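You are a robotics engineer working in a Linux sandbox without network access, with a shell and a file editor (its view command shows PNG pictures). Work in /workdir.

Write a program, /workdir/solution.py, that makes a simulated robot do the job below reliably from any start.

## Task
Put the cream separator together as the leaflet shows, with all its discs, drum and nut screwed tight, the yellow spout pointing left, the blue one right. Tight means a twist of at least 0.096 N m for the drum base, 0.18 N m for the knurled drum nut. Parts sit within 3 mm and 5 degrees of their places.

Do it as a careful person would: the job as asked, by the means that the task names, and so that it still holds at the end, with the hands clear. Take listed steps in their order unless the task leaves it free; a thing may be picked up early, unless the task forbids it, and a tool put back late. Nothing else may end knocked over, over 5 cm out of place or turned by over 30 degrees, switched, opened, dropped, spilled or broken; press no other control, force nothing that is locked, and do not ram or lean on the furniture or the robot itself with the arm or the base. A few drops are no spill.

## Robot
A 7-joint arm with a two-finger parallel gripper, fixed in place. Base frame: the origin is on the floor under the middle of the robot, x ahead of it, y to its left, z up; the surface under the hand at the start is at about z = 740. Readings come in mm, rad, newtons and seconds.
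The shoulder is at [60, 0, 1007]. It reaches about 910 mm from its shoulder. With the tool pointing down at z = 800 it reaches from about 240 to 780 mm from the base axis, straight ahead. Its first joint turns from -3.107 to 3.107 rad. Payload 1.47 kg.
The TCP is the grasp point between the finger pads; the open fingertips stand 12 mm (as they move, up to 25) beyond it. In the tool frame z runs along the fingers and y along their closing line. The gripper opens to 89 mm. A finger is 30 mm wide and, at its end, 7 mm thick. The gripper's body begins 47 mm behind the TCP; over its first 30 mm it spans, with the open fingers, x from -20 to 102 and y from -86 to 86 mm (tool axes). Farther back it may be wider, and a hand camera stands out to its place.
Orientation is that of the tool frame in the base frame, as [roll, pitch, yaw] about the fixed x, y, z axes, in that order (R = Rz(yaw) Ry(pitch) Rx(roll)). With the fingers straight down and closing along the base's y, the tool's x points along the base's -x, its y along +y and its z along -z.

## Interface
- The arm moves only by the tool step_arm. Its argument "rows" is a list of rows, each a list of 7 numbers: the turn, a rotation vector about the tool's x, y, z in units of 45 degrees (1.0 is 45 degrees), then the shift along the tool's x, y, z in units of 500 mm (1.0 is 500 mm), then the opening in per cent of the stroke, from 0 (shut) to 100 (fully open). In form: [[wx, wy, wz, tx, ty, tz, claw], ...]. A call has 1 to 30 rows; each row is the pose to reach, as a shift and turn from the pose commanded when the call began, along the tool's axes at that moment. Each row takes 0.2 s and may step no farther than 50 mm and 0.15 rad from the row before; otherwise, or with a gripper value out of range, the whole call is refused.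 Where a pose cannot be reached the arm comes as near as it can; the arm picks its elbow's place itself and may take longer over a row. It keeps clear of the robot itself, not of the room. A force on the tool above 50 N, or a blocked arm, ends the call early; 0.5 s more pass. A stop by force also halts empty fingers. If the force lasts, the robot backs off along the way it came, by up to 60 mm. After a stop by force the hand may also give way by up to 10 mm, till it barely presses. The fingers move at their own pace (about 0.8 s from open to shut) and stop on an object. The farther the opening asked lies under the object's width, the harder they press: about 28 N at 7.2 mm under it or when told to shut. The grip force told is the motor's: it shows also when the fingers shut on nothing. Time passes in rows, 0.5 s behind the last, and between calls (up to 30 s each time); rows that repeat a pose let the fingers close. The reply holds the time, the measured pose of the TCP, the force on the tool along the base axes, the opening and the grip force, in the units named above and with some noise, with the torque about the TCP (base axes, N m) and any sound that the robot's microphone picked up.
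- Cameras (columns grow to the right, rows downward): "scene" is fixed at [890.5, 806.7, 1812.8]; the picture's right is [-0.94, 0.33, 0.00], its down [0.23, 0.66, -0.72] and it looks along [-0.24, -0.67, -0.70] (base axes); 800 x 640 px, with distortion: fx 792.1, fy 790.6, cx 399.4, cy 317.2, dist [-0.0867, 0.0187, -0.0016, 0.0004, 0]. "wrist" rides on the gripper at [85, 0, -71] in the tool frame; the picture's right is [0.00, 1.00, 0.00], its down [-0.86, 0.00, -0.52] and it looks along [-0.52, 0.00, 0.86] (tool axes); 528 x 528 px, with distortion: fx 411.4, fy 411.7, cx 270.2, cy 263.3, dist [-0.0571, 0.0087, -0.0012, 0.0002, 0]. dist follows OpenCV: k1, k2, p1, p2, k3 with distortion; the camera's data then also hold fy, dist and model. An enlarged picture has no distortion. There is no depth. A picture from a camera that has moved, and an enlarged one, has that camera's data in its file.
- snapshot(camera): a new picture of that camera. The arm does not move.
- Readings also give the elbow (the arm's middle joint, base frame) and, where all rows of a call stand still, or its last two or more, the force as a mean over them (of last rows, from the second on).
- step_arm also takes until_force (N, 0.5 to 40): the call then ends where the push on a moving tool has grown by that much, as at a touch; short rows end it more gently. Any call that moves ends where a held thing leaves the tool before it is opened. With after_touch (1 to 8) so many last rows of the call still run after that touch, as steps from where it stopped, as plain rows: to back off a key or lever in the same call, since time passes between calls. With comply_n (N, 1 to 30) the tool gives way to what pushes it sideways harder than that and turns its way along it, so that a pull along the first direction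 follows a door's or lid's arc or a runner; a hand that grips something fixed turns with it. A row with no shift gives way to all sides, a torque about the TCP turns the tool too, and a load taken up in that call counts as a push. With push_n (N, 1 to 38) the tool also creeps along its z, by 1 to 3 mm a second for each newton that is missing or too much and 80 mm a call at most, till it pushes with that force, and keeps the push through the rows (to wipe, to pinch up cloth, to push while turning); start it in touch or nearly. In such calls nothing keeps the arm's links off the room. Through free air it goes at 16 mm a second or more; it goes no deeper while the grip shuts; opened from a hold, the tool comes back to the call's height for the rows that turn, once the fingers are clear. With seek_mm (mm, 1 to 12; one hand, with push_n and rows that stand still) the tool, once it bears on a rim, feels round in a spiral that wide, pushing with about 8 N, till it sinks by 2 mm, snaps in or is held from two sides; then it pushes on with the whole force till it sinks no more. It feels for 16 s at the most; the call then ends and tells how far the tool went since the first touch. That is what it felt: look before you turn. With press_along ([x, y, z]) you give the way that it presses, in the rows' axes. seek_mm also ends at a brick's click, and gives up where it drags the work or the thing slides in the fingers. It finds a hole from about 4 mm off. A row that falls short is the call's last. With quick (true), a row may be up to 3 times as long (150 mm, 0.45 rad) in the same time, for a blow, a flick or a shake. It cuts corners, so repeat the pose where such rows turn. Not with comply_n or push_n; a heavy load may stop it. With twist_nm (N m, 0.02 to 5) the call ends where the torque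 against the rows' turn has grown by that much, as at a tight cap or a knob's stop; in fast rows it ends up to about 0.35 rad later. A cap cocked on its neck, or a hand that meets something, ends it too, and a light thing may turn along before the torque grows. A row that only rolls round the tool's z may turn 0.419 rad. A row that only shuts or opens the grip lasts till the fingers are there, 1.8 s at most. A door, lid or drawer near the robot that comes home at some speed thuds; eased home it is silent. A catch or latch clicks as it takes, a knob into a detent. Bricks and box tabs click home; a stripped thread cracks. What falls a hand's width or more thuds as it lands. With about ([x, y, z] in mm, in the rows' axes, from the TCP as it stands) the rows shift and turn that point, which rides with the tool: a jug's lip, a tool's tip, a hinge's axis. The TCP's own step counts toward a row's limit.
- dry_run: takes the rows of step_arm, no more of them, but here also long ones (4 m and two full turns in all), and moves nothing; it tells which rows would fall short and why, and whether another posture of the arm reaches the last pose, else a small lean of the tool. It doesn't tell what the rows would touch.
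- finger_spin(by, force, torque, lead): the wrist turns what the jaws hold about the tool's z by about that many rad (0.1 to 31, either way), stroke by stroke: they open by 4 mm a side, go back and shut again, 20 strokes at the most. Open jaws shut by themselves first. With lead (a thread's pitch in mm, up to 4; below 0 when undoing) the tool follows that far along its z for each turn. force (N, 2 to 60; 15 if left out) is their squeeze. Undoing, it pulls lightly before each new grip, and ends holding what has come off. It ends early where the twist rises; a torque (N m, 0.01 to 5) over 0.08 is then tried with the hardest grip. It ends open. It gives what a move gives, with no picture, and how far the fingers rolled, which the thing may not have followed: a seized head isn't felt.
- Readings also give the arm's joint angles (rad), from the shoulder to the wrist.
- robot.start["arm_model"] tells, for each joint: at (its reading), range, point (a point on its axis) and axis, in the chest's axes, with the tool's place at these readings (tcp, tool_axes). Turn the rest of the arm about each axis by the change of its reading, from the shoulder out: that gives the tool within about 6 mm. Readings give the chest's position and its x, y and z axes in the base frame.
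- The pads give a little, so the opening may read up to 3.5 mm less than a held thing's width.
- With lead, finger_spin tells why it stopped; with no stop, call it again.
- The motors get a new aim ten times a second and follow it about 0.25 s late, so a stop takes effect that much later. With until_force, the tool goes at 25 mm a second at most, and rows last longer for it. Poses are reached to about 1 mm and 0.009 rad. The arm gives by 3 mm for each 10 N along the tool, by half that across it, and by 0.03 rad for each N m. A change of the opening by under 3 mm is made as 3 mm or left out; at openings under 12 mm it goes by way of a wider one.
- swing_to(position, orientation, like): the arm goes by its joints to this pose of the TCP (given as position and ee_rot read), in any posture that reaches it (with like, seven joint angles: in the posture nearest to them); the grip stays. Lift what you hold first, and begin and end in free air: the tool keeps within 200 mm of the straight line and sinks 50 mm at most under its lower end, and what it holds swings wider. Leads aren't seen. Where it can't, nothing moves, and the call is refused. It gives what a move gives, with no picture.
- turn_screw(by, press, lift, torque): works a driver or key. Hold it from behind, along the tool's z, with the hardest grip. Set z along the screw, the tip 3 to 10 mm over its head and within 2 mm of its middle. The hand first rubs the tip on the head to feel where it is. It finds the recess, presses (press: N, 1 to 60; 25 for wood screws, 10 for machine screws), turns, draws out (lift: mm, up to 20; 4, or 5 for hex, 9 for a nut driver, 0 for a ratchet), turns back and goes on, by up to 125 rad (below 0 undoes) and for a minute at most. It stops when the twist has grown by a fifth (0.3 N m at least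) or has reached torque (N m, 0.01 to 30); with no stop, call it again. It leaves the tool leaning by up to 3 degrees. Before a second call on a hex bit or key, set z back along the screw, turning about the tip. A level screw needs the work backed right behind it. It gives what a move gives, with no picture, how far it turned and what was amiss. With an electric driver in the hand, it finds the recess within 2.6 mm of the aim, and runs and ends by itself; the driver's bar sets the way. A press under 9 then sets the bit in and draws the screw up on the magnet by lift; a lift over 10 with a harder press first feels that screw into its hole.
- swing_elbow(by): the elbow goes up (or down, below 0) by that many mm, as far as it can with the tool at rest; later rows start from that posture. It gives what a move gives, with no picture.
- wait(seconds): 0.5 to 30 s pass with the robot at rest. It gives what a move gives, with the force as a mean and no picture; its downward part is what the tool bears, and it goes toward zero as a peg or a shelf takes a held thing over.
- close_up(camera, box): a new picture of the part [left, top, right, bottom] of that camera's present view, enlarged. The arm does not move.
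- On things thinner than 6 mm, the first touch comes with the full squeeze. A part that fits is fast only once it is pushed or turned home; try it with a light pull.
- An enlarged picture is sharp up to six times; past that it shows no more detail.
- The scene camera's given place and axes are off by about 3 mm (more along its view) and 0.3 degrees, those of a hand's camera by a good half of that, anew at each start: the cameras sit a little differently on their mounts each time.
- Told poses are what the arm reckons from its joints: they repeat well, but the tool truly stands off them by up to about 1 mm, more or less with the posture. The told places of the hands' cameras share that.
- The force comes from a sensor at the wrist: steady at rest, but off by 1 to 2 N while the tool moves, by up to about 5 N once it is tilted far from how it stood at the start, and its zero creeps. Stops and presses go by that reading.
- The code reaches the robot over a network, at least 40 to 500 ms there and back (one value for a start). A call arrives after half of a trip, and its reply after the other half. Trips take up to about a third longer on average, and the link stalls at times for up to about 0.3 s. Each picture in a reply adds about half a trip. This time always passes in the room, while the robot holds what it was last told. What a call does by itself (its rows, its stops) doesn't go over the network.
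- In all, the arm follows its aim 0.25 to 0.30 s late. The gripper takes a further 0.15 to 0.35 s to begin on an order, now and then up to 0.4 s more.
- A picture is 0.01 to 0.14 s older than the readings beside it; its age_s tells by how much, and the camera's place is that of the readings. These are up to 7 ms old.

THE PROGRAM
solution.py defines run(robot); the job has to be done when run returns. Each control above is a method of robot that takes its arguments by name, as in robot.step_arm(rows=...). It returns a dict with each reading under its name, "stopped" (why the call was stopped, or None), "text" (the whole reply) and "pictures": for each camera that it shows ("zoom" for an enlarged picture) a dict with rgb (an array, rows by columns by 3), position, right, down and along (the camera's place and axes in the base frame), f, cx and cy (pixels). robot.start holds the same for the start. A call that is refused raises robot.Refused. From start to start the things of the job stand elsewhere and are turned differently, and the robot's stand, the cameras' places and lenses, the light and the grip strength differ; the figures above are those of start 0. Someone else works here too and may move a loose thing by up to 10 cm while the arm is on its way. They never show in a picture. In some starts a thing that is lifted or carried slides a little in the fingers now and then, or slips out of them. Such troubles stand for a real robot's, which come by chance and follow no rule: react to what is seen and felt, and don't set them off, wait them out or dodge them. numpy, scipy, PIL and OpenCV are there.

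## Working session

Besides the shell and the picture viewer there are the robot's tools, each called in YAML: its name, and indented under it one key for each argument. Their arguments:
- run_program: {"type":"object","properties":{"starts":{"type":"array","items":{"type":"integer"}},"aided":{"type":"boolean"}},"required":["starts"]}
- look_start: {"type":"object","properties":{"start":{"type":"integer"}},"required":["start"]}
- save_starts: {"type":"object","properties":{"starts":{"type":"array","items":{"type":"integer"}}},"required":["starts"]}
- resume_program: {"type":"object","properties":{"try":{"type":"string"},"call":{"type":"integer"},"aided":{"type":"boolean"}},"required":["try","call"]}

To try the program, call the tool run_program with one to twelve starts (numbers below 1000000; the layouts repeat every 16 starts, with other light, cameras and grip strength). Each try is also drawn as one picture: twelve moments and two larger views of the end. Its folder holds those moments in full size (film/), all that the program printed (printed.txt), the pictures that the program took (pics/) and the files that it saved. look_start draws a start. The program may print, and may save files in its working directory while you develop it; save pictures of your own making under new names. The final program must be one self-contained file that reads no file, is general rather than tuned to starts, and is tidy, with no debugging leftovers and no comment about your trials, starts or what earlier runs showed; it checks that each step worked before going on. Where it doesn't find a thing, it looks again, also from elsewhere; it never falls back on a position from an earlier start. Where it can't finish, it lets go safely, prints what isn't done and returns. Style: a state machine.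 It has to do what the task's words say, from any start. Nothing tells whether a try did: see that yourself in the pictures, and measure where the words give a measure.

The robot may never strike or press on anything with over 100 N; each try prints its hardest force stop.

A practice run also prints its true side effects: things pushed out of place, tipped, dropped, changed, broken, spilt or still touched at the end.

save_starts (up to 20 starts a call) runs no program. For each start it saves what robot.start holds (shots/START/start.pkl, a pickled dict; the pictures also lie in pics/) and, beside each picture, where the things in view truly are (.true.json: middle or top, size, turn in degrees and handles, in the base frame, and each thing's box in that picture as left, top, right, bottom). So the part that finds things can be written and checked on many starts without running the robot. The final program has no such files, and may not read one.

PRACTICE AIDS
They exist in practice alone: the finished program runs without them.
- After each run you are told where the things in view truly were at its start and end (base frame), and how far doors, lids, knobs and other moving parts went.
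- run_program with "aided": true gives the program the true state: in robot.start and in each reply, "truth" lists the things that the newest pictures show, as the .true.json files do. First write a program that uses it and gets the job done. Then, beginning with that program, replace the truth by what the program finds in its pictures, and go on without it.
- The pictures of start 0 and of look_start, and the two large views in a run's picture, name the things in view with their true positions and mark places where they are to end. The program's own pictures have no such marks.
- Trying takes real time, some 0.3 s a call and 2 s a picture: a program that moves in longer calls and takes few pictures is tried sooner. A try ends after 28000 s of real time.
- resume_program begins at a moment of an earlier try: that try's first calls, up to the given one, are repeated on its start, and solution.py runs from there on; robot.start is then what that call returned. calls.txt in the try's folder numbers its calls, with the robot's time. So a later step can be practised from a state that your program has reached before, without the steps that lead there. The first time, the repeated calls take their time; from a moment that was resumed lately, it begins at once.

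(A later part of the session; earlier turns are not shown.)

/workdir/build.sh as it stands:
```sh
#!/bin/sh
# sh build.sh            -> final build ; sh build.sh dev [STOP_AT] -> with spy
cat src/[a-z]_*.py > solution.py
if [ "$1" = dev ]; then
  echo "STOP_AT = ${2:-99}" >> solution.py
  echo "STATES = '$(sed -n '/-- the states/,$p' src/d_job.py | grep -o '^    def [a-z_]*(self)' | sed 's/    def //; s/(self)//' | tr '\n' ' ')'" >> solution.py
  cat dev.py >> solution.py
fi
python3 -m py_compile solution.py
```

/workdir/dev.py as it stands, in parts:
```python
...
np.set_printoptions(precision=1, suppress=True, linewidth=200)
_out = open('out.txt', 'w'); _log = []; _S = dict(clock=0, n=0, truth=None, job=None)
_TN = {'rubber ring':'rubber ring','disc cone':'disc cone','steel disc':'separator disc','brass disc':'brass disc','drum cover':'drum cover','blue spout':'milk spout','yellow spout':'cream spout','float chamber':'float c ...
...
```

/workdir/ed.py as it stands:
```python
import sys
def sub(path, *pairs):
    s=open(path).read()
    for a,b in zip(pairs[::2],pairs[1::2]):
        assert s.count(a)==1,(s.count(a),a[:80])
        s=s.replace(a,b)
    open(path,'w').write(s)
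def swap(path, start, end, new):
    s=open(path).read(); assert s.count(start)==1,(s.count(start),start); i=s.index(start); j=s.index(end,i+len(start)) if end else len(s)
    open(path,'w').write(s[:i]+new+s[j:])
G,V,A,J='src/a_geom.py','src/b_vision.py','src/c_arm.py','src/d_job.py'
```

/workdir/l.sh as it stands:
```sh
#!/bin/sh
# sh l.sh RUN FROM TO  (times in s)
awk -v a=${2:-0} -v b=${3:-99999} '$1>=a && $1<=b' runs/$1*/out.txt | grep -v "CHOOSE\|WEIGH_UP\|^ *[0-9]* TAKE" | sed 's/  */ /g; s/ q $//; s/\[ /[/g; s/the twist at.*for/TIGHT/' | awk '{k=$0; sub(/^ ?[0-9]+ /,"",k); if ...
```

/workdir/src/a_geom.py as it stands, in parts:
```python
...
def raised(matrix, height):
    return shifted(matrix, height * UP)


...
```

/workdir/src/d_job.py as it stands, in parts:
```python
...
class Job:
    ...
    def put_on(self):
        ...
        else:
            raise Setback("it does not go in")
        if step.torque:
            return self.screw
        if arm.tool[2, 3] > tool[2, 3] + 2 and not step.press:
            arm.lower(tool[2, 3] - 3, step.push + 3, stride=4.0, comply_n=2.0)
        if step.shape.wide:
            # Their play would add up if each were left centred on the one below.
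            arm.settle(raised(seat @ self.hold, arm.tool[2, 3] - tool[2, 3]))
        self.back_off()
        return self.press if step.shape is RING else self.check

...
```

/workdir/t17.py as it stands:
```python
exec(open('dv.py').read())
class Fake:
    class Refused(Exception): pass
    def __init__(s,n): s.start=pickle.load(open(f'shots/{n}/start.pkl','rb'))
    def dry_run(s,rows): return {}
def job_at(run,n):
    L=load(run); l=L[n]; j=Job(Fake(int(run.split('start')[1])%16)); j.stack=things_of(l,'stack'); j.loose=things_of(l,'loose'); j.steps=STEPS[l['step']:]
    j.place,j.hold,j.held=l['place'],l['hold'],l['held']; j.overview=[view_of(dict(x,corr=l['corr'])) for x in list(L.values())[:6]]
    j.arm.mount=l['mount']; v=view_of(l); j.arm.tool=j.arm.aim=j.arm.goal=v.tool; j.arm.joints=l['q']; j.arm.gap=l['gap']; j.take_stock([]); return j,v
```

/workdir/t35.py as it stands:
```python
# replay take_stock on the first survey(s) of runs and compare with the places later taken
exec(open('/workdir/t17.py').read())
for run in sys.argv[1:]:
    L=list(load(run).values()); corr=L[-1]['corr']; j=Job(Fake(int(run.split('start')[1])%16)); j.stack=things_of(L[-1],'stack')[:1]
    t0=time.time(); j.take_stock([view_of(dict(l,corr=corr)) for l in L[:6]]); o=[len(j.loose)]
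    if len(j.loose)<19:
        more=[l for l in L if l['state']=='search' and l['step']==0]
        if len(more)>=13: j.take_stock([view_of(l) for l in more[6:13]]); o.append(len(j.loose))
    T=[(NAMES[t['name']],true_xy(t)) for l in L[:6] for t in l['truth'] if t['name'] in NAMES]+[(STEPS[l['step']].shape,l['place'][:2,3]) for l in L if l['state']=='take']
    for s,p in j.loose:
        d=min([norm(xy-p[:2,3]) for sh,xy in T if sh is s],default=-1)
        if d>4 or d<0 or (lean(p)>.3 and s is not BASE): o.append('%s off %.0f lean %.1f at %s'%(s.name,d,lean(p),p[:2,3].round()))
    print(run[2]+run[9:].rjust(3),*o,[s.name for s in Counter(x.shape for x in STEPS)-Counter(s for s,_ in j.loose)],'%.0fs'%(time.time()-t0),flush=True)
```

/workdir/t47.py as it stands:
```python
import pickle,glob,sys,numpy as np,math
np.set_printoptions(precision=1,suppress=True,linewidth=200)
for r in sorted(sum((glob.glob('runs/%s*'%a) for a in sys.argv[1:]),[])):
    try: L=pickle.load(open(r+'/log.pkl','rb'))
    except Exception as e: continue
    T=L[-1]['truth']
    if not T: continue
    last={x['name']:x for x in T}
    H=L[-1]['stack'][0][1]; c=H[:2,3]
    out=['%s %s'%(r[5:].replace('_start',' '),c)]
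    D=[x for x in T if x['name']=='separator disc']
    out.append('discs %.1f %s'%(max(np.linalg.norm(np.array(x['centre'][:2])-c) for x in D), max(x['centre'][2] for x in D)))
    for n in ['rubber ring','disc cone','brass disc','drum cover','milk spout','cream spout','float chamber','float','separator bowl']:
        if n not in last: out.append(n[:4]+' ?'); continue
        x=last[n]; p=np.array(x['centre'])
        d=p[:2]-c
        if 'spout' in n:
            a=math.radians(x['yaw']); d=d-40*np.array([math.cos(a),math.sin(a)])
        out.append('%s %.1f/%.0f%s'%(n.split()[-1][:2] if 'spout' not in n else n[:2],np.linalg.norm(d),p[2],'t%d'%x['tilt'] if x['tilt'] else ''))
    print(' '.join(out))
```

```bash
cd /workdir && python3 - <<'E'
from ed import *
sub(J,'''raised(seat @ self.hold, arm.tool[2, 3] - tool[2, 3]))''','''raised(seat @ self.hold, max(0, arm.tool[2, 3] - tool[2, 3])))''')
E
sed -i 's/^_S = dict/_S = dict/' dev.py; python3 t35.py 2>&1 | tail -5; sh build.sh dev
```

```text
(no output)
```

```bash
cd /workdir && cat t35.py
```

```text
# replay take_stock on the first survey(s) of runs and compare with the places later taken
exec(open('/workdir/t17.py').read())
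for run in sys.argv[1:]:
    L=list(load(run).values()); corr=L[-1]['corr']; j=Job(Fake(int(run.split('start')[1])%16)); j.stack=things_of(L[-1],'stack')[:1]
    t0=time.time(); j.take_stock([view_of(dict(l,corr=corr)) for l in L[:6]]); o=[len(j.loose)]
    if len(j.loose)<19:
        more=[l for l in L if l['state']=='search' and l['step']==0]
        if len(more)>=13: j.take_stock([view_of(l) for l in more[6:13]]); o.append(len(j.loose))
    T=[(NAMES[t['name']],true_xy(t)) for l in L[:6] for t in l['truth'] if t['name'] in NAMES]+[(STEPS[l['step']].shape,l['place'][:2,3]) for l in L if l['state']=='take']
    for s,p in j.loose:
        d=min([norm(xy-p[:2,3]) for sh,xy in T if sh is s],default=-1)
        if d>4 or d<0 or (lean(p)>.3 and s is not BASE): o.append('%s off %.0f lean %.1f at %s'%(s.name,d,lean(p),p[:2,3].round()))
    print(run[2]+run[9:].rjust(3),*o,[s.name for s in Counter(x.shape for x in STEPS)-Counter(s for s,_ in j.loose)],'%.0fs'%(time.time()-t0),flush=True)
```

```bash
cd /workdir && (python3 t35.py 031_start47 031_start48 031_start49 031_start50 031_start51 031_start52 & python3 t35.py 031_start53 031_start54 031_start55 031_start56 031_start57 031_start58; wait) 2>&1 | cut -c1-200; for f in runs/031_*/out.txt; do grep -h "stock" $f | head -3 | awk '{printf "%s/%s ", $3,$5} END{print ""}'; done | tr '\n' '|'
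```

```text
1 53 19 [] 11s
1 47 19 [] 22s
1 54 19 [] 22s
1 48 19 [] 20s
1 55 19 [] 11s
1 49 19 [] 12s
1 56 19 [] 22s
1 50 19 [] 22s
1 57 19 [] 22s
1 51 19 [] 22s
1 52 19 [] 10s
1 58 19 [] 21s
19/19 19/19 |19/19 19/19 17/17 |19/19 |19/19 19/19 3/3 |19/19 19/19 19/19 |19/19 |19/19 15/15 |19/19 19/19 18/18 |19/19 |19/19 19/19 19/19 |19/19 19/19 13/13 |19/19 19/19 |
```

run_program:
  starts: [59,60,61,62,63,64,65,66,67,68,69,70]
  aided: true

```text
start 59: the program ran to its end; ended at 1375 s after 702 calls; force stops 0; side effects: none; picture: runs/032_start59/film.png
truly, at the start (base frame, mm): rubber ring middle [357.0, -45.0, 742.0], turned -121.0 degrees; disc cone middle [449.0, 153.0, 773.0], turned -70.0 degrees; separator disc middle [343.0, 275.0, 752.0], turned -71.0 degrees; separator disc middle [358.0, 392.0, 752.0], turned 22.0 degrees; separator disc middle [432.0, 593.0, 752.0], turned -24.0 degrees; separator disc middle [544.0, 175.0, 752.0], turned -100.0 degrees; separator disc middle [459.0, 278.0, 752.0], turned -95.0 degrees; separator disc middle [465.0, 395.0, 752.0], turned -2.0 degrees; separator disc middle [546.0, 264.0, 752.0], turned -100.0 degrees; brass disc middle [575.0, 436.0, 758.0], turned -40.0 degrees; drum cover middle [674.0, 94.0, 778.0], turned 77.0 degrees; milk spout middle [526.0, -206.0, 764.0], turned -99.0 degrees; cream spout middle [699.0, -192.0, 760.0], turned -95.0 degrees; float chamber middle [402.0, -458.0, 767.0], turned 72.0 degrees; float middle [351.0, 67.0, 754.0], turned -151.0 degrees; separator bowl middle [776.0, 349.0, 791.0], turned 138.0 degrees
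truly, at the end (base frame, mm): milk spout middle [548.0, 0.0, 869.0], turned -90.0 degrees; cream spout middle [549.0, 80.0, 907.0], turned 90.0 degrees; float chamber middle [548.0, 39.0, 948.0], turned 127.0 degrees; separator bowl middle [548.0, 39.0, 1019.0], turned 154.0 degrees; milk tap middle [548.0, 39.0, 1036.0], turned -60.0 degrees
The separator is put together.

start 60: the program ran to its end; ended at 1621 s after 736 calls; force stops 0; side effects: none; picture: runs/032_start60/film.png
truly, at the start (base frame, mm): rubber ring middle [315.0, -162.0, 752.0], turned -90.0 degrees; disc cone middle [426.0, 135.0, 773.0], turned -51.0 degrees; separator disc middle [294.0, 253.0, 752.0], turned 137.0 degrees; separator disc middle [294.0, 404.0, 752.0], turned 145.0 degrees; separator disc middle [366.0, 575.0, 752.0], turned 106.0 degrees; separator disc middle [394.0, 250.0, 752.0], turned 13.0 degrees; separator disc middle [397.0, 380.0, 752.0], turned 1.0 degrees; separator disc middle [486.0, 506.0, 752.0], turned 7.0 degrees; separator disc middle [492.0, 227.0, 752.0], turned -95.0 degrees; brass disc middle [512.0, 339.0, 758.0], turned 0.0 degrees; drum cover middle [369.0, -46.0, 778.0], turned 24.0 degrees; milk spout middle [498.0, -297.0, 764.0], turned -91.0 degrees; cream spout middle [669.0, -281.0, 760.0], turned -91.0 degrees; float chamber middle [385.0, -512.0, 767.0], turned -69.0 degrees; float middle [335.0, -318.0, 754.0], turned -91.0 degrees; separator bowl middle [705.0, 311.0, 791.0], turned -58.0 degrees
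truly, at the end (base frame, mm): milk spout middle [498.0, -50.0, 869.0], turned -90.0 degrees; cream spout middle [498.0, 29.0, 907.0], turned 90.0 degrees; float chamber middle [499.0, -11.0, 948.0], turned -10.0 degrees; separator bowl middle [498.0, -12.0, 1019.0], turned -87.0 degrees; milk tap middle [498.0, -11.0, 1036.0], turned -45.0 degrees
The separator is put together.

start 61: the program ran to its end; ended at 1342 s after 741 calls; force stops 0; side effects: none; picture: runs/032_start61/film.png
truly, at the start (base frame, mm): rubber ring middle [292.0, -167.0, 747.0], turned -95.0 degrees; disc cone middle [528.0, 115.0, 773.0], turned -76.0 degrees; separator disc middle [312.0, 161.0, 752.0], turned -30.0 degrees; separator disc middle [319.0, 349.0, 752.0], turned -173.0 degrees; separator disc middle [300.0, 487.0, 752.0], turned 43.0 degrees; separator disc middle [415.0, 237.0, 752.0], turned -61.0 degrees; separator disc middle [490.0, 366.0, 752.0], turned -1.0 degrees; separator disc middle [474.0, 454.0, 752.0], turned -105.0 degrees; separator disc middle [606.0, 281.0, 752.0], turned -9.0 degrees; brass disc middle [582.0, 431.0, 758.0], turned -128.0 degrees; drum cover middle [291.0, -63.0, 778.0], turned -90.0 degrees; milk spout middle [504.0, -255.0, 764.0], turned 75.0 degrees; cream spout middle [685.0, -188.0, 760.0], turned -90.0 degrees; float chamber middle [431.0, -477.0, 767.0], turned 99.0 degrees; float middle [280.0, -473.0, 754.0], turned -70.0 degrees; separator bowl middle [791.0, 266.0, 791.0], turned -163.0 degrees
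truly, at the end (base frame, mm): milk spout middle [498.0, -51.0, 869.0], turned -90.0 degrees; cream spout middle [498.0, 30.0, 907.0], turned 90.0 degrees; float chamber middle [499.0, -11.0, 948.0], turned 145.0 degrees; separator bowl middle [498.0, -11.0, 1019.0], turned 152.0 degrees; milk tap middle [499.0, -10.0, 1036.0], turned -45.0 degrees
The separator is put together.

start 62: the program ran to its end; ended at 1455 s after 787 calls; force stops 0; side effects: none; picture: runs/032_start62/film.png
truly, at the start (base frame, mm): rubber ring middle [358.0, -213.0, 751.0], turned -87.0 degrees; disc cone middle [375.0, -315.0, 773.0], turned -43.0 degrees; separator disc middle [349.0, 122.0, 752.0], turned -62.0 degrees; separator disc middle [346.0, 265.0, 752.0], turned 71.0 degrees; separator disc middle [332.0, 401.0, 752.0], turned 79.0 degrees; separator disc middle [563.0, 87.0, 752.0], turned -123.0 degrees; separator disc middle [452.0, 307.0, 752.0], turned -80.0 degrees; separator disc middle [518.0, 450.0, 752.0], turned -116.0 degrees; separator disc middle [459.0, 143.0, 752.0], turned -175.0 degrees; brass disc middle [554.0, 320.0, 758.0], turned -66.0 degrees; drum cover middle [414.0, -114.0, 778.0], turned -89.0 degrees; milk spout middle [537.0, -345.0, 764.0], turned -90.0 degrees; cream spout middle [717.0, -249.0, 760.0], turned 100.0 degrees; float chamber middle [346.0, -536.0, 767.0], turned -135.0 degrees; float middle [495.0, -526.0, 754.0], turned 128.0 degrees; separator bowl middle [845.0, 190.0, 791.0], turned -108.0 degrees
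truly, at the end (base frame, mm): milk spout middle [548.0, -101.0, 869.0], turned -90.0 degrees; cream spout middle [549.0, -20.0, 907.0], turned 90.0 degrees; float chamber middle [548.0, -60.0, 948.0], turned -76.0 degrees; separator bowl middle [548.0, -61.0, 1019.0], turned -91.0 degrees; milk tap middle [549.0, -61.0, 1036.0], turned -45.0 degrees
steel disc: it does not sit in its place
steel disc: it is no longer where it was seen
The separator is put together.

start 63: the program ran to its end; ended at 1317 s after 735 calls; force stops 0; side effects: none; picture: runs/032_start63/film.png
truly, at the start (base frame, mm): rubber ring middle [344.0, -172.0, 751.0], turned -88.0 degrees; disc cone middle [519.0, 112.0, 773.0], turned -89.0 degrees; separator disc middle [305.0, 208.0, 752.0], turned -154.0 degrees; separator disc middle [275.0, 325.0, 752.0], turned 134.0 degrees; separator disc middle [327.0, 447.0, 752.0], turned -18.0 degrees; separator disc middle [446.0, 217.0, 752.0], turned -12.0 degrees; separator disc middle [371.0, 333.0, 752.0], turned -99.0 degrees; separator disc middle [533.0, 466.0, 752.0], turned -147.0 degrees; separator disc middle [542.0, 203.0, 752.0], turned 74.0 degrees; brass disc middle [588.0, 361.0, 758.0], turned -122.0 degrees; drum cover middle [334.0, -59.0, 778.0], turned 22.0 degrees; milk spout middle [488.0, -228.0, 764.0], turned -82.0 degrees; cream spout middle [679.0, -229.0, 760.0], turned -94.0 degrees; float chamber middle [434.0, -461.0, 767.0], turned 97.0 degrees; float middle [257.0, -301.0, 754.0], turned -140.0 degrees; separator bowl middle [797.0, 229.0, 791.0], turned 49.0 degrees
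truly, at the end (base frame, mm): milk spout middle [498.0, -50.0, 869.0], turned -90.0 degrees; cream spout middle [498.0, 30.0, 907.0], turned 90.0 degrees; float chamber middle [498.0, -10.0, 948.0], turned 142.0 degrees; separator bowl middle [498.0, -10.0, 1019.0], turned 3.0 degrees; milk tap middle [498.0, -10.0, 1036.0], turned -45.0 degrees
The separator is put together.

start 64: the program ran to its end; ended at 1521 s after 773 calls; force stops 0; side effects: none; picture: runs/032_start64/film.png
truly, at the start (base frame, mm): rubber ring middle [193.0, -267.0, 752.0], turned -135.0 degrees; disc cone middle [331.0, -177.0, 773.0], turned -128.0 degrees; separator disc middle [456.0, 42.0, 752.0], turned -145.0 degrees; separator disc middle [536.0, 87.0, 752.0], turned -138.0 degrees; separator disc middle [670.0, 223.0, 752.0], turned -102.0 degrees; separator disc middle [485.0, -184.0, 752.0], turned -97.0 degrees; separator disc middle [687.0, 18.0, 752.0], turned -36.0 degrees; separator disc middle [814.0, 75.0, 752.0], turned -81.0 degrees; separator disc middle [557.0, -59.0, 752.0], turned 8.0 degrees; brass disc middle [829.0, -69.0, 758.0], turned -132.0 degrees; drum cover middle [547.0, -385.0, 778.0], turned 102.0 degrees; milk spout middle [246.0, -440.0, 764.0], turned -139.0 degrees; cream spout middle [407.0, -558.0, 760.0], turned -148.0 degrees; float chamber middle [-7.0, -539.0, 767.0], turned -7.0 degrees; float middle [51.0, -396.0, 754.0], turned -148.0 degrees; separator bowl middle [785.0, -238.0, 791.0], turned 44.0 degrees
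truly, at the end (base frame, mm): milk spout middle [387.0, -316.0, 869.0], turned -136.0 degrees; cream spout middle [444.0, -261.0, 907.0], turned 45.0 degrees; float chamber middle [415.0, -289.0, 948.0], turned 53.0 degrees; separator bowl middle [415.0, -289.0, 1019.0], turned 41.0 degrees; milk tap middle [415.0, -289.0, 1036.0], turned -90.0 degrees
brass disc: stopped in row 6: the held thing left the tool; the commanded pose is now the measured one
brass disc: it is not in the fingers
The separator is put together.

start 65: the program ran to its end; ended at 1353 s after 757 calls; force stops 0; side effects: none; picture: runs/032_start65/film.png
truly, at the start (base frame, mm): rubber ring middle [434.0, -336.0, 742.0], turned -125.0 degrees; disc cone middle [411.0, -51.0, 773.0], turned -145.0 degrees; separator disc middle [404.0, 158.0, 752.0], turned 126.0 degrees; separator disc middle [394.0, 264.0, 752.0], turned 68.0 degrees; separator disc middle [425.0, 408.0, 752.0], turned -179.0 degrees; separator disc middle [537.0, 161.0, 752.0], turned -92.0 degrees; separator disc middle [533.0, 268.0, 752.0], turned -76.0 degrees; separator disc middle [553.0, 412.0, 752.0], turned 146.0 degrees; separator disc middle [521.0, 33.0, 752.0], turned -115.0 degrees; brass disc middle [632.0, 220.0, 758.0], turned -173.0 degrees; drum cover middle [452.0, -154.0, 778.0], turned -92.0 degrees; milk spout middle [596.0, -335.0, 764.0], turned -100.0 degrees; cream spout middle [775.0, -336.0, 760.0], turned -96.0 degrees; float chamber middle [393.0, -581.0, 767.0], turned 108.0 degrees; float middle [539.0, -625.0, 754.0], turned 88.0 degrees; separator bowl middle [728.0, 60.0, 791.0], turned 1.0 degrees
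truly, at the end (base frame, mm): milk spout middle [597.0, -151.0, 869.0], turned -90.0 degrees; cream spout middle [598.0, -70.0, 907.0], turned 90.0 degrees; float chamber middle [598.0, -111.0, 948.0], turned 153.0 degrees; separator bowl middle [599.0, -111.0, 1019.0], turned -12.0 degrees; milk tap middle [599.0, -111.0, 1036.0], turned -60.0 degrees
drum base: it is no longer where it was seen
steel disc: it does not sit in its place
The separator is put together.

start 66: the program ran to its end; ended at 1450 s after 745 calls; force stops 0; side effects: none; picture: runs/032_start66/film.png
truly, at the start (base frame, mm): rubber ring middle [425.0, -114.0, 752.0], turned -95.0 degrees; disc cone middle [546.0, 159.0, 773.0], turned -58.0 degrees; separator disc middle [422.0, 307.0, 752.0], turned 21.0 degrees; separator disc middle [428.0, 416.0, 752.0], turned -15.0 degrees; separator disc middle [405.0, 533.0, 752.0], turned 69.0 degrees; separator disc middle [516.0, 319.0, 752.0], turned -82.0 degrees; separator disc middle [556.0, 439.0, 752.0], turned -112.0 degrees; separator disc middle [595.0, 590.0, 752.0], turned 59.0 degrees; separator disc middle [640.0, 193.0, 752.0], turned 1.0 degrees; brass disc middle [657.0, 379.0, 758.0], turned -161.0 degrees; drum cover middle [426.0, -13.0, 778.0], turned 13.0 degrees; milk spout middle [588.0, -163.0, 764.0], turned -95.0 degrees; cream spout middle [768.0, -204.0, 760.0], turned -95.0 degrees; float chamber middle [459.0, -462.0, 767.0], turned -170.0 degrees; float middle [432.0, -321.0, 754.0], turned -108.0 degrees; separator bowl middle [844.0, 309.0, 791.0], turned -171.0 degrees
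truly, at the end (base frame, mm): milk spout middle [598.0, 0.0, 869.0], turned -90.0 degrees; cream spout middle [598.0, 80.0, 907.0], turned 90.0 degrees; float chamber middle [599.0, 40.0, 948.0], turned -125.0 degrees; separator bowl middle [599.0, 40.0, 1019.0], turned 98.0 degrees; milk tap middle [599.0, 40.0, 1036.0], turned -60.0 degrees
The separator is put together.

start 67: the program ran to its end; ended at 1883 s after 1202 calls; force stops 0; side effects: none; picture: runs/032_start67/film.png
truly, at the start (base frame, mm): rubber ring middle [390.0, -117.0, 752.0], turned -90.0 degrees; disc cone middle [380.0, 132.0, 773.0], turned 163.0 degrees; separator disc middle [333.0, 317.0, 752.0], turned 163.0 degrees; separator disc middle [332.0, 402.0, 752.0], turned 91.0 degrees; separator disc middle [376.0, 507.0, 752.0], turned 18.0 degrees; separator disc middle [499.0, 167.0, 752.0], turned -121.0 degrees; separator disc middle [435.0, 306.0, 752.0], turned 37.0 degrees; separator disc middle [500.0, 500.0, 752.0], turned 17.0 degrees; separator disc middle [553.0, 267.0, 752.0], turned -97.0 degrees; brass disc middle [540.0, 384.0, 758.0], turned -93.0 degrees; drum cover middle [688.0, 80.0, 778.0], turned 163.0 degrees; milk spout middle [536.0, -246.0, 764.0], turned -87.0 degrees; cream spout middle [707.0, -234.0, 760.0], turned -92.0 degrees; float chamber middle [440.0, -473.0, 767.0], turned -163.0 degrees; float middle [357.0, -299.0, 754.0], turned -100.0 degrees; separator bowl middle [753.0, 320.0, 791.0], turned 43.0 degrees
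truly, at the end (base frame, mm): milk spout middle [547.0, -1.0, 869.0], turned -89.0 degrees; cream spout middle [541.0, 79.0, 907.0], turned 99.0 degrees; float chamber middle [547.0, 39.0, 948.0], turned -117.0 degrees; float middle [542.0, 38.0, 953.0], turned -50.0 degrees; separator bowl middle [649.0, 151.0, 851.0], turned 177.0 degrees; milk tap middle [598.0, -405.0, 805.0], turned -90.0 degrees
steel disc: it does not show on the fingers
blue spout: stopped in row 7: the held thing left the tool; the commanded pose is now the measured one
blue spout: it is not in the fingers
bowl: there is no room to stand it
bowl: there is no room to stand it
bowl: there is no room to stand it
bowl: it does not go in
bowl: it does not go in
bowl: it does not go in
bowl: it does not go in
bowl: it does not go in
bowl: it does not go in
bowl: it does not go in
bowl: it does not go in
bowl: it does not go in
bowl: it does not go in
bowl: it does not go in
bowl: it does not go in
Not done: bowl, milk tap

start 68: the program ran to its end; ended at 1341 s after 732 calls; force stops 0; side effects: none; picture: runs/032_start68/film.png
truly, at the start (base frame, mm): rubber ring middle [398.0, -85.0, 748.0], turned -107.0 degrees; disc cone middle [460.0, 228.0, 773.0], turned -121.0 degrees; separator disc middle [341.0, 343.0, 752.0], turned -87.0 degrees; separator disc middle [375.0, 485.0, 752.0], turned 67.0 degrees; separator disc middle [339.0, 630.0, 752.0], turned 55.0 degrees; separator disc middle [468.0, 349.0, 752.0], turned -99.0 degrees; separator disc middle [506.0, 444.0, 752.0], turned 41.0 degrees; separator disc middle [560.0, 593.0, 752.0], turned 117.0 degrees; separator disc middle [596.0, 320.0, 752.0], turned -102.0 degrees; brass disc middle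 [617.0, 495.0, 758.0], turned 80.0 degrees; drum cover middle [368.0, 72.0, 778.0], turned -42.0 degrees; milk spout middle [547.0, -159.0, 764.0], turned -90.0 degrees; cream spout middle [717.0, -184.0, 760.0], turned 102.0 degrees; float chamber middle [421.0, -389.0, 767.0], turned 145.0 degrees; float middle [332.0, -230.0, 754.0], turned -88.0 degrees; separator bowl middle [713.0, 146.0, 791.0], turned -97.0 degrees
truly, at the end (base frame, mm): milk spout middle [548.0, 50.0, 869.0], turned -90.0 degrees; cream spout middle [548.0, 130.0, 907.0], turned 90.0 degrees; float chamber middle [548.0, 90.0, 948.0], turned -154.0 degrees; separator bowl middle [549.0, 90.0, 1019.0], turned -98.0 degrees; milk tap middle [548.0, 91.0, 1036.0], turned -45.0 degrees
drum nut: stopped in row 5: the held thing left the tool; the commanded pose is now the measured one
drum nut: it is not in the fingers
The separator is put together.

start 69: the program ran to its end; ended at 1292 s after 712 calls; force stops 0; side effects: none; picture: runs/032_start69/film.png
truly, at the start (base frame, mm): rubber ring middle [298.0, -161.0, 748.0], turned -104.0 degrees; disc cone middle [339.0, -1.0, 773.0], turned 112.0 degrees; separator disc middle [286.0, 237.0, 752.0], turned -96.0 degrees; separator disc middle [286.0, 365.0, 752.0], turned 80.0 degrees; separator disc middle [353.0, 508.0, 752.0], turned 173.0 degrees; separator disc middle [429.0, 278.0, 752.0], turned -115.0 degrees; separator disc middle [386.0, 379.0, 752.0], turned -131.0 degrees; separator disc middle [520.0, 472.0, 752.0], turned -125.0 degrees; separator disc middle [542.0, 251.0, 752.0], turned 123.0 degrees; brass disc middle [533.0, 361.0, 758.0], turned -104.0 degrees; drum cover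 middle [501.0, 142.0, 778.0], turned -92.0 degrees; milk spout middle [483.0, -239.0, 764.0], turned -79.0 degrees; cream spout middle [650.0, -235.0, 760.0], turned -89.0 degrees; float chamber middle [419.0, -453.0, 767.0], turned -179.0 degrees; float middle [298.0, -374.0, 754.0], turned 174.0 degrees; separator bowl middle [746.0, 253.0, 791.0], turned 65.0 degrees
truly, at the end (base frame, mm): milk spout middle [498.0, -50.0, 869.0], turned -90.0 degrees; cream spout middle [498.0, 30.0, 907.0], turned 90.0 degrees; float chamber middle [498.0, -10.0, 948.0], turned -134.0 degrees; separator bowl middle [498.0, -11.0, 1019.0], turned 35.0 degrees; milk tap middle [499.0, -10.0, 1036.0], turned -45.0 degrees
The separator is put together.

start 70: the program ran to its end; ended at 1451 s after 789 calls; force stops 0; side effects: none; picture: runs/032_start70/film.png
truly, at the start (base frame, mm): rubber ring middle [341.0, -167.0, 752.0], turned -91.0 degrees; disc cone middle [283.0, 39.0, 773.0], turned -101.0 degrees; separator disc middle [314.0, 157.0, 752.0], turned -51.0 degrees; separator disc middle [303.0, 288.0, 752.0], turned -11.0 degrees; separator disc middle [305.0, 389.0, 752.0], turned -80.0 degrees; separator disc middle [418.0, 257.0, 752.0], turned -82.0 degrees; separator disc middle [417.0, 351.0, 752.0], turned 26.0 degrees; separator disc middle [467.0, 464.0, 752.0], turned -122.0 degrees; separator disc middle [596.0, 132.0, 752.0], turned -116.0 degrees; brass disc middle [553.0, 357.0, 758.0], turned 28.0 degrees; drum cover middle [326.0, -71.0, 778.0], turned -84.0 degrees; milk spout middle [473.0, -223.0, 764.0], turned -95.0 degrees; cream spout middle [653.0, -319.0, 760.0], turned -94.0 degrees; float chamber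 middle [425.0, -459.0, 767.0], turned -154.0 degrees; float middle [265.0, -427.0, 754.0], turned 150.0 degrees; separator bowl middle [794.0, 174.0, 791.0], turned -144.0 degrees
truly, at the end (base frame, mm): milk spout middle [498.0, -50.0, 869.0], turned -90.0 degrees; cream spout middle [498.0, 30.0, 907.0], turned 90.0 degrees; float chamber middle [498.0, -10.0, 948.0], turned -109.0 degrees; separator bowl middle [498.0, -10.0, 1019.0], turned -176.0 degrees; milk tap middle [499.0, -10.0, 1036.0], turned -45.0 degrees
disc cone: it is no longer where it was seen
steel disc: it does not sit in its place
The separator is put together.
```

```bash
cd /workdir; python3 t47.py 032; t=$(grep "APPROACH bowl" runs/032_start67/out.txt | head -1 | awk '{print $1}'); sh l.sh 032_start67 $((t-1)) $((t+110)) 150
```

```text
032 59 [548.1  40.1] discs 1.1 886.0 ri 0.1/840 co 0.1/878 di 0.9/896 co 0.1/880 mi 0.1/869 cr 0.9/907 ch 1.1/948 fl 0.1/953 bo 1.1/1019
032 60 [498. -10.] discs 1.0 886.0 ri 0.0/840 co 1.0/878 di 1.4/896 co 0.0/880 mi 0.0/869 cr 1.0/907 ch 1.4/948 fl 1.0/953 bo 2.0/1019
032 61 [497.9 -10. ] discs 1.1 886.0 ri 1.1/840 co 0.1/878 di 0.1/896 co 0.9/880 mi 1.0/869 cr 0.1/907 ch 1.5/948 fl 1.1/953 bo 1.0/1019
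032 62 [548.3 -60.4] discs 0.9 886.0 ri 0.5/840 co 0.5/878 di 0.7/896 co 0.5/880 mi 0.7/869 cr 0.8/907 ch 0.5/948 fl 0.8/953 bo 0.7/1019
032 63 [497.6 -10.2] discs 0.6 886.0 ri 0.4/840 co 0.4/878 di 0.6/896 co 0.4/880 mi 0.4/869 cr 0.4/907 ch 0.4/948 fl 0.4/953 bo 0.4/1019
032 64 [ 416.2 -288.1] discs 1.2 886.0 ri 1.5/840 co 0.2/878 di 0.2/896 co 0.2/880 mi 0.4/869 cr 1.3/907 ch 1.5/948 fl 1.9/953 bo 1.5/1019
032 65 [ 598.1 -110.2] discs 1.0 886.0 ri 1.0/840 co 0.2/878 di 1.2/896 co 0.2/880 mi 1.3/869 cr 0.2/907 ch 0.8/948 fl 1.0/953 bo 1.2/1019
032 66 [597.8  40. ] discs 1.2 886.0 ri 0.2/840 co 0.2/878 di 0.2/896 co 0.2/880 mi 0.2/869 cr 0.2/907 ch 1.2/948 fl 0.2/953 bo 1.2/1019
032 67 [548.   39.7] discs 1.1 886.0 ri 0.3/840 co 0.3/878 di 1.1/896 co 0.7/880 mi 1.2/869 cr 3.1/907 ch 4.3/948 fl 7.2/953 bo 34.1/1046t33
032 68 [547.2  90.5] discs 1.0 886.0 ri 1.0/840 co 1.0/878 di 1.0/896 co 1.0/880 mi 1.0/869 cr 1.0/907 ch 1.0/948 fl 1.0/953 bo 1.9/1019
032 69 [498.1 -10.3] discs 0.7 886.0 ri 1.1/840 co 0.3/878 di 0.3/896 co 0.3/880 mi 0.3/869 cr 0.3/907 ch 0.3/948 fl 0.3/953 bo 0.7/1019
032 70 [498.  -10.1] discs 1.1 886.0 ri 0.1/840 co 0.1/878 di 0.1/896 co 0.1/880 mi 0.1/869 cr 0.1/907 ch 0.1/948 fl 0.1/953 bo 0.1/1019
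 1288 fit #762 chamber s0.83 v1.00 d[0.4 0. -17.6] lean 0.0 rot 0.0 true [-0.4 0.3 0.4] tilt 0
 1288 stack shift [0.4 0. -0.2]
 1288 fit #762 float s0.76 v1.00 d[-0.6 0. 0.1] lean 0.1 rot 0.1 true [-0.4 0.3 0.4] tilt 0
 1288 fit #762 float s0.76 v1.00 d[-0.7 0. 0.4] lean 1.3 rot 1.3 true [-0.6 0.3 0.2] tilt 0
 1288 APPROACH bowl #762
 1288 plan r 712 swivel 0.50 tilt 0.00
 1295 fit #767 bowl s0.79 v0.64 d[-1.6 -1.7 -0.2] lean 0.0 rot 0.3 true [0.5 0.5 0.6] tilt 0
 1295 fit #767 bowl s0.79 v0.64 d[-1.6 -1.7 -0.2] lean 0.1 rot 0.2 true [0.5 0.6 0.6] tilt 0
 1298 fit #771 bowl s0.82 v0.62 d[-0.2 -0.2 -0.2] lean 0.0 rot 0.1 true [0.6 0.6 0.7] tilt 0
 1301 lower free z -0.6 F [-0.2 -0.6 -0.3]
 1302 fit #775 bowl s0.77 v0.55 d[0.2 0. 0.1] lean 0.0 rot 0.0 true [0.5 0.6 0.6] tilt 0
 1304 grip (0.0,) 5.1
 1307 fit #779 bowl s0.09 v0.50 d[0.2 -0.3 -0.1] lean 0.5 rot 0.4 true [-3.9 5.5 -21. ] tilt 7
 1307 fit #779 bowl s0.18 v0.58 d[-6.8 -16.6 -6.2] lean 10.9 rot 11.1 true [-1.3 13.7 -14.1] tilt 7
 1307 SET_DOWN bowl #779
 1307 !! Setback there is no room to stand it
 1307 RECOVER bowl #779 q [0.5 0.9 0.2 0.9 -0.4 1.2 -0.3]
 1310 fit #782 bowl s0.10 v0.50 d[0.2 0.2 -0.2] lean 0.5 rot 0.3 true [-4.6 5.2 -21.3] tilt 7
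 1310 fit #782 bowl s0.18 v0.58 d[-6.9 -16.2 -6.3] lean 10.8 rot 10.9 true [-1.8 13.4 -14.3] tilt 7
 1310 SET_DOWN bowl #782
 1310 !! Setback there is no room to stand it
 1310 RECOVER bowl #782 q [0.5 0.9 0.2 0.9 -0.4 1.3 -0.3]
 1313 fit #785 bowl s0.08 v0.49 d[0.3 0. -0.4] lean 0.1 rot 0.1 true [-4.4 5.3 -21.2] tilt 7
 1313 fit #785 bowl s0.16 v0.56 d[-14.7 -25.7 2.4] lean 17.4 rot 17.7 true [2.8 18. -21.7] tilt 7
 1313 SET_DOWN bowl #785
 1313 !! Setback there is no room to stand it
 1313 RECOVER bowl #785 q [0.5 0.9 0.2 0.9 -0.4 1.3 -0.3]
 1316 fit #788 bowl s0.07 v0.48 d[0.3 -0.3 -0.2] lean 0.4 rot 0.2 true [-4.5 6.1 -21.1] tilt 7
 1316 fit #788 bowl s0.17 v0.55 d[-14.8 -25.9 2.1] lean 17.4 rot 17.7 true [2.5 18.7 -21. ] tilt 7
 1316 PUT_ON bowl #788
 1322 fit #792 bowl s0.09 v0.48 d[0.1 0.1 -0.2] lean 1.2 rot 0.2 true [26.3 23.6 -4.8] tilt 28
 1322 fit #792 bowl s0.14 v0.50 d[-1.7 3.2 -1.1] lean 0.9 rot 0.2 true [27.9 20.2 -3.9] tilt 28
 1322 fit #792 chamber s0.03 v0.06 d[0. -0.1 0. ] lean 0.0 rot 0.0 true [-2. -5.5 1.2] tilt 1
 1322 fit #792 chamber s0.03 v0.06 d[-0.1 0.1 -0. ] lean 0.0 rot 0.0 true [-4.4 -6.8 1.2] tilt 1
 1322 stack shift [0. -0. 0.]
 1326 lower free z 238.8 F [-0.1 0.5 0.7]
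 1329 lower TOUCH z 232.6 F [0.2 -0.8 -0.5]
 1332 lower TOUCH z 232.7 F [0.4 -1.3 -1.4]
 1336 lower TOUCH z 232.8 F [0.1 -0.6 -1.3]
 1340 lower TOUCH z 234.6 F [0.6 -0.7 -1.4]
 1343 lower TOUCH z 233.1 F [0.5 -0.7 -1.5]
 1346 lower TOUCH z 233.0 F [-0.5 -0.9 -0.5]
 1349 lower TOUCH z 232.9 F [0.5 -1.2 -0.9]
 1353 lower TOUCH z 231.6 F [0.3 -1.1 -1.1]
 1356 lower TOUCH z 233.3 F [-0.3 -1.4 -0.9]
 1361 lower TOUCH z 231.8 F [-0.7 -0.8 -0.6]
 1364 lower TOUCH z 233.2 F [0.3 -0.8 -1. ]
 1364 !! Setback it does not go in
 1364 RECOVER bowl #819 q [0.2 -0.1 0.1 1.8 -0.2 1.4 -0.1]
 1366 fit #822 bowl s0.13 v0.48 d[-0.2 -0.1 0.1] lean 0.6 rot 0.6 true [28.6 21.6 2.5] tilt 31
 1366 fit #822 bowl s0.21 v0.45 d[16.7 13. 5.9] lean 14.5 rot 14.6 true [22.2 14.8 -1.6] tilt 31
 1366 PUT_ON bowl #822
 1370 fit #826 bowl s0.14 v0.48 d[-0. -0.1 0.1] lean 0.6 rot 0.5 true [28.3 21.6 1.7] tilt 31
 1370 fit #826 bowl s0.22 v0.45 d[16.5 12.6 5.2] lean 14.5 rot 14.8 true [22.5 15.1 -1.8] tilt 31
 1370 fit #826 chamber s0.03 v0.08 d[0.1 0. -0. ] lean 0.0 rot 0.0 true [-2.1 -1.7 0.2] tilt 0
 1370 fit #826 chamber s0.03 v0.10 d[-0.1 0.3 -0. ] lean 0.0 rot 0.0 true [-0.4 -4.5 0.2] tilt 0
 1370 stack shift [0. 0. -0.]
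 1372 lower free z 241.2 F [0.3 -0.6 -1.9]
 1375 lower TOUCH z 232.8 F [0.2 -0.7 -0.6]
 1378 lower TOUCH z 233.6 F [0.4 -1.2 -1.3]
 1382 lower TOUCH z 235.6 F [0.2 -1.1 -1.6]
 1385 lower TOUCH z 235.0 F [-0.1 -1.1 -1.3]
 1388 lower TOUCH z 233.2 F [0.2 -0.8 -1.4]
 1392 lower TOUCH z 233.6 F [0. -1. -1.2]
 1395 lower TOUCH z 235.3 F [-0.2 -0.8 -1.2]
 1398 lower TOUCH z 235.2 F [-0.1 -0.8 -1.4]
```

View /workdir/runs/032_start67/film.png

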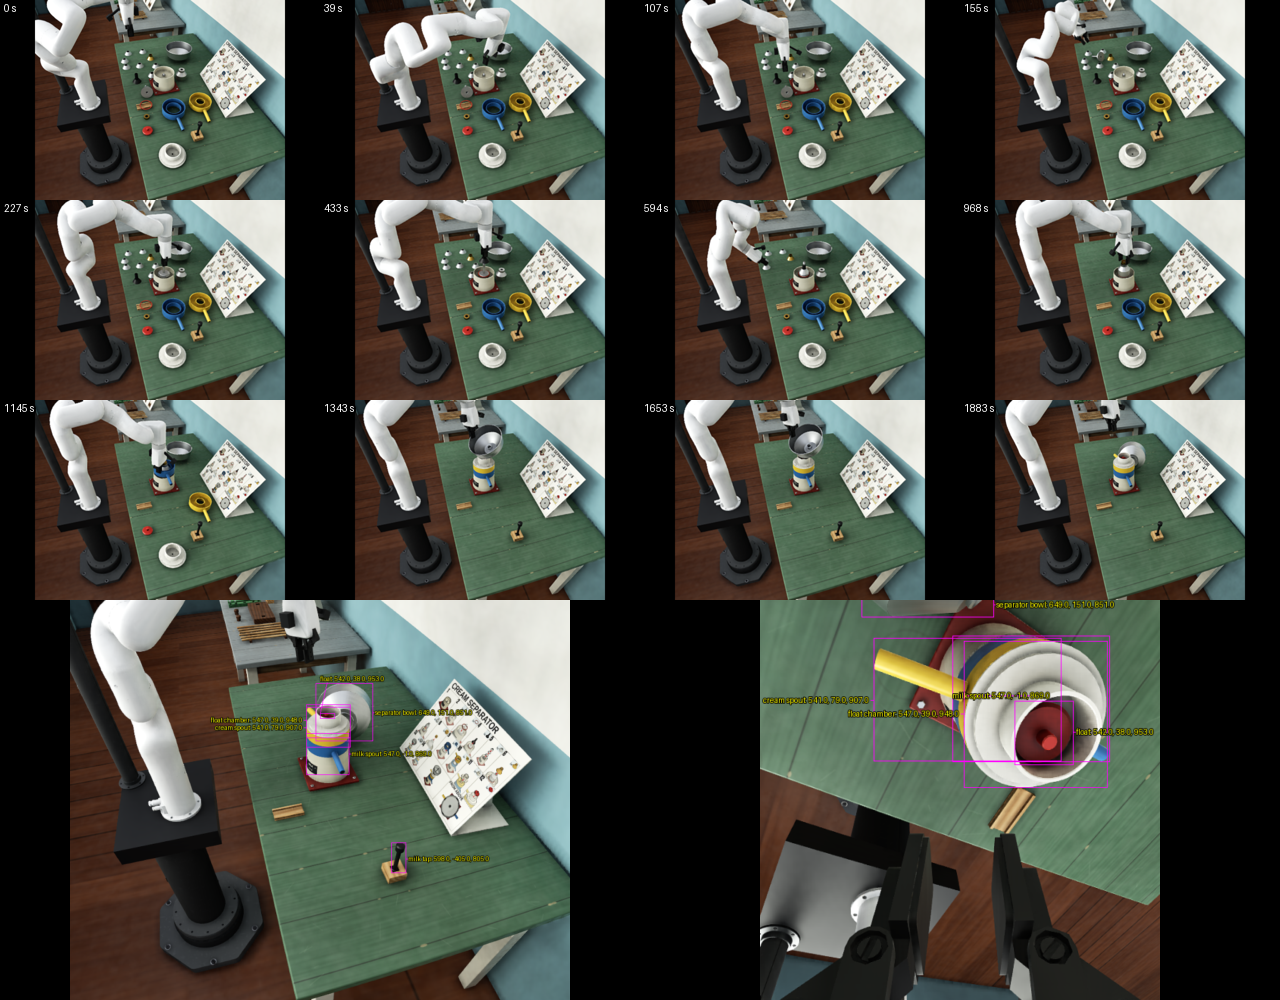

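```bash
cd /workdir && sed -n '/def free_spots/,/def grasp_cost/p' src/d_job.py; rm -f v/a.png; python3 sv.py 3 1 0 032_start67:775,779,792 2>&1 | tail -3; cat sv.py | head -30
```

```text
    def free_spots(self, room):
        """Spots of the table with room for the present part, the nearest first."""
        way, patch = azimuth(self.housing[:3, 3]), grid(self.step.shape.radius + 12, 8)
        spots = [around(radius, way + off, self.housing[2, 3])
                 for radius in range(320, 680, 35) for off in np.arange(-1.2, 1.21, 0.08)]
        spots = [spot for spot in spots
                 if room.lift(spot + patch, 9) <= 0 and self.bare(spot + patch) > 0.95]
        spots.sort(key=lambda spot: norm(spot - self.place[:3, 3]))
        return spots[:36:min(3, 1 + len(spots) // 14)]

    def stands(self, room, hold):
        """Poses on free spots of the table, first those that are upright."""
        spots, radius = self.free_spots(room), self.step.shape.radius
        tipping = unit(np.cross(hold[:3, 2], -UP))
        carried = tool_points(self.step.grip.opening)
        for askew in (0.0, 0.25, 0.5):
            places = [pose(rot(yaw * UP) @ rot(askew * tipping),
                           spot + radius * math.sin(askew) * UP)
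                      for spot in spots for yaw in np.radians(np.arange(0, 360, 30))]
            yield from cheapest(((room.strain(place @ hold, carried)
                                  + apart(place, self.place) / 300, place)
                                 for place in places), 8, 6.0)

    def beds(self, room, hold):
        """Poses in which a part that is held by its plate lies with its stem free."""
        shape, grip, options = self.step.shape, self.step.grip, []
        carried = np.vstack([tool_points(grip.opening), self.carried(hold)])
        for spot, yaw in itertools.product(self.free_spots(room), np.radians(range(0, 360, 20))):
            place = shape.lying(spot, yaw)
            onward = min(room.strain(place @ other, tool_points(grip.opening))
                         for _, other in itertools.islice(grip.stem_holds(place), 2))
            for roll in (-0.6, -0.3, 0, 0.3, 0.6) if onward < math.inf else ():
                rolled = place @ pose(rot((math.pi + roll - heading(hold[:3, 3])) * UP))
                options.append((room.strain(rolled @ hold, carried) + 2 * onward
                                + apart(place, self.place) / 300, rolled))
        return cheapest(options, 12)

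    def rests(self, room, hold):
        """Poses in which to leave the part on the table."""
        return self.beds(room, hold) if abs(hold[2, 1]) > 0.9 else self.stands(room, hold)

    def destination(self, room, start, hold, places):
        """The first of some places to which the part can be carried, or None."""
        for place in places(room, hold):
            if any(room.routes(start, raised(place @ hold, 30), self.carried(hold), False)):
                return place
        return None

    def grasp_cost(self, room, hold, carried):
# python3 sv.py cols scale crop run:n,n,n run:n ...
exec(open('/workdir/dv.py').read())
cols,scale,crop=int(sys.argv[1]),float(sys.argv[2]),int(sys.argv[3]); ims=[]
for a in sys.argv[4:]:
    r,ns=a.split(':'); L=load(r)
    for n in ns.split(','):
        n=min(L,key=lambda k:abs(k-int(n))); l=L[n]; v=view_of(l); t=part_of(l,v)
        im=draw(v,[t] if t[1] is not None and not os.environ.get('RAW') else [],things_of(l,'stack') if not l['held'] else (),scale)
        if crop and t[1] is not None:
            c=np.clip(v.project(apply(t[1],t[0].top/2*UP)),crop/2,528-crop/2)*scale; h=int(crop*scale/2); x,y=c.astype(int); im=im[y-h:y+h,x-h:x+h].copy()
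        cv2.putText(im,'%s %s %s'%(r,n,l['state']),(4,14),0,.5,(0,255,255),1); ims.append(im)
tile(ims,cols)
```

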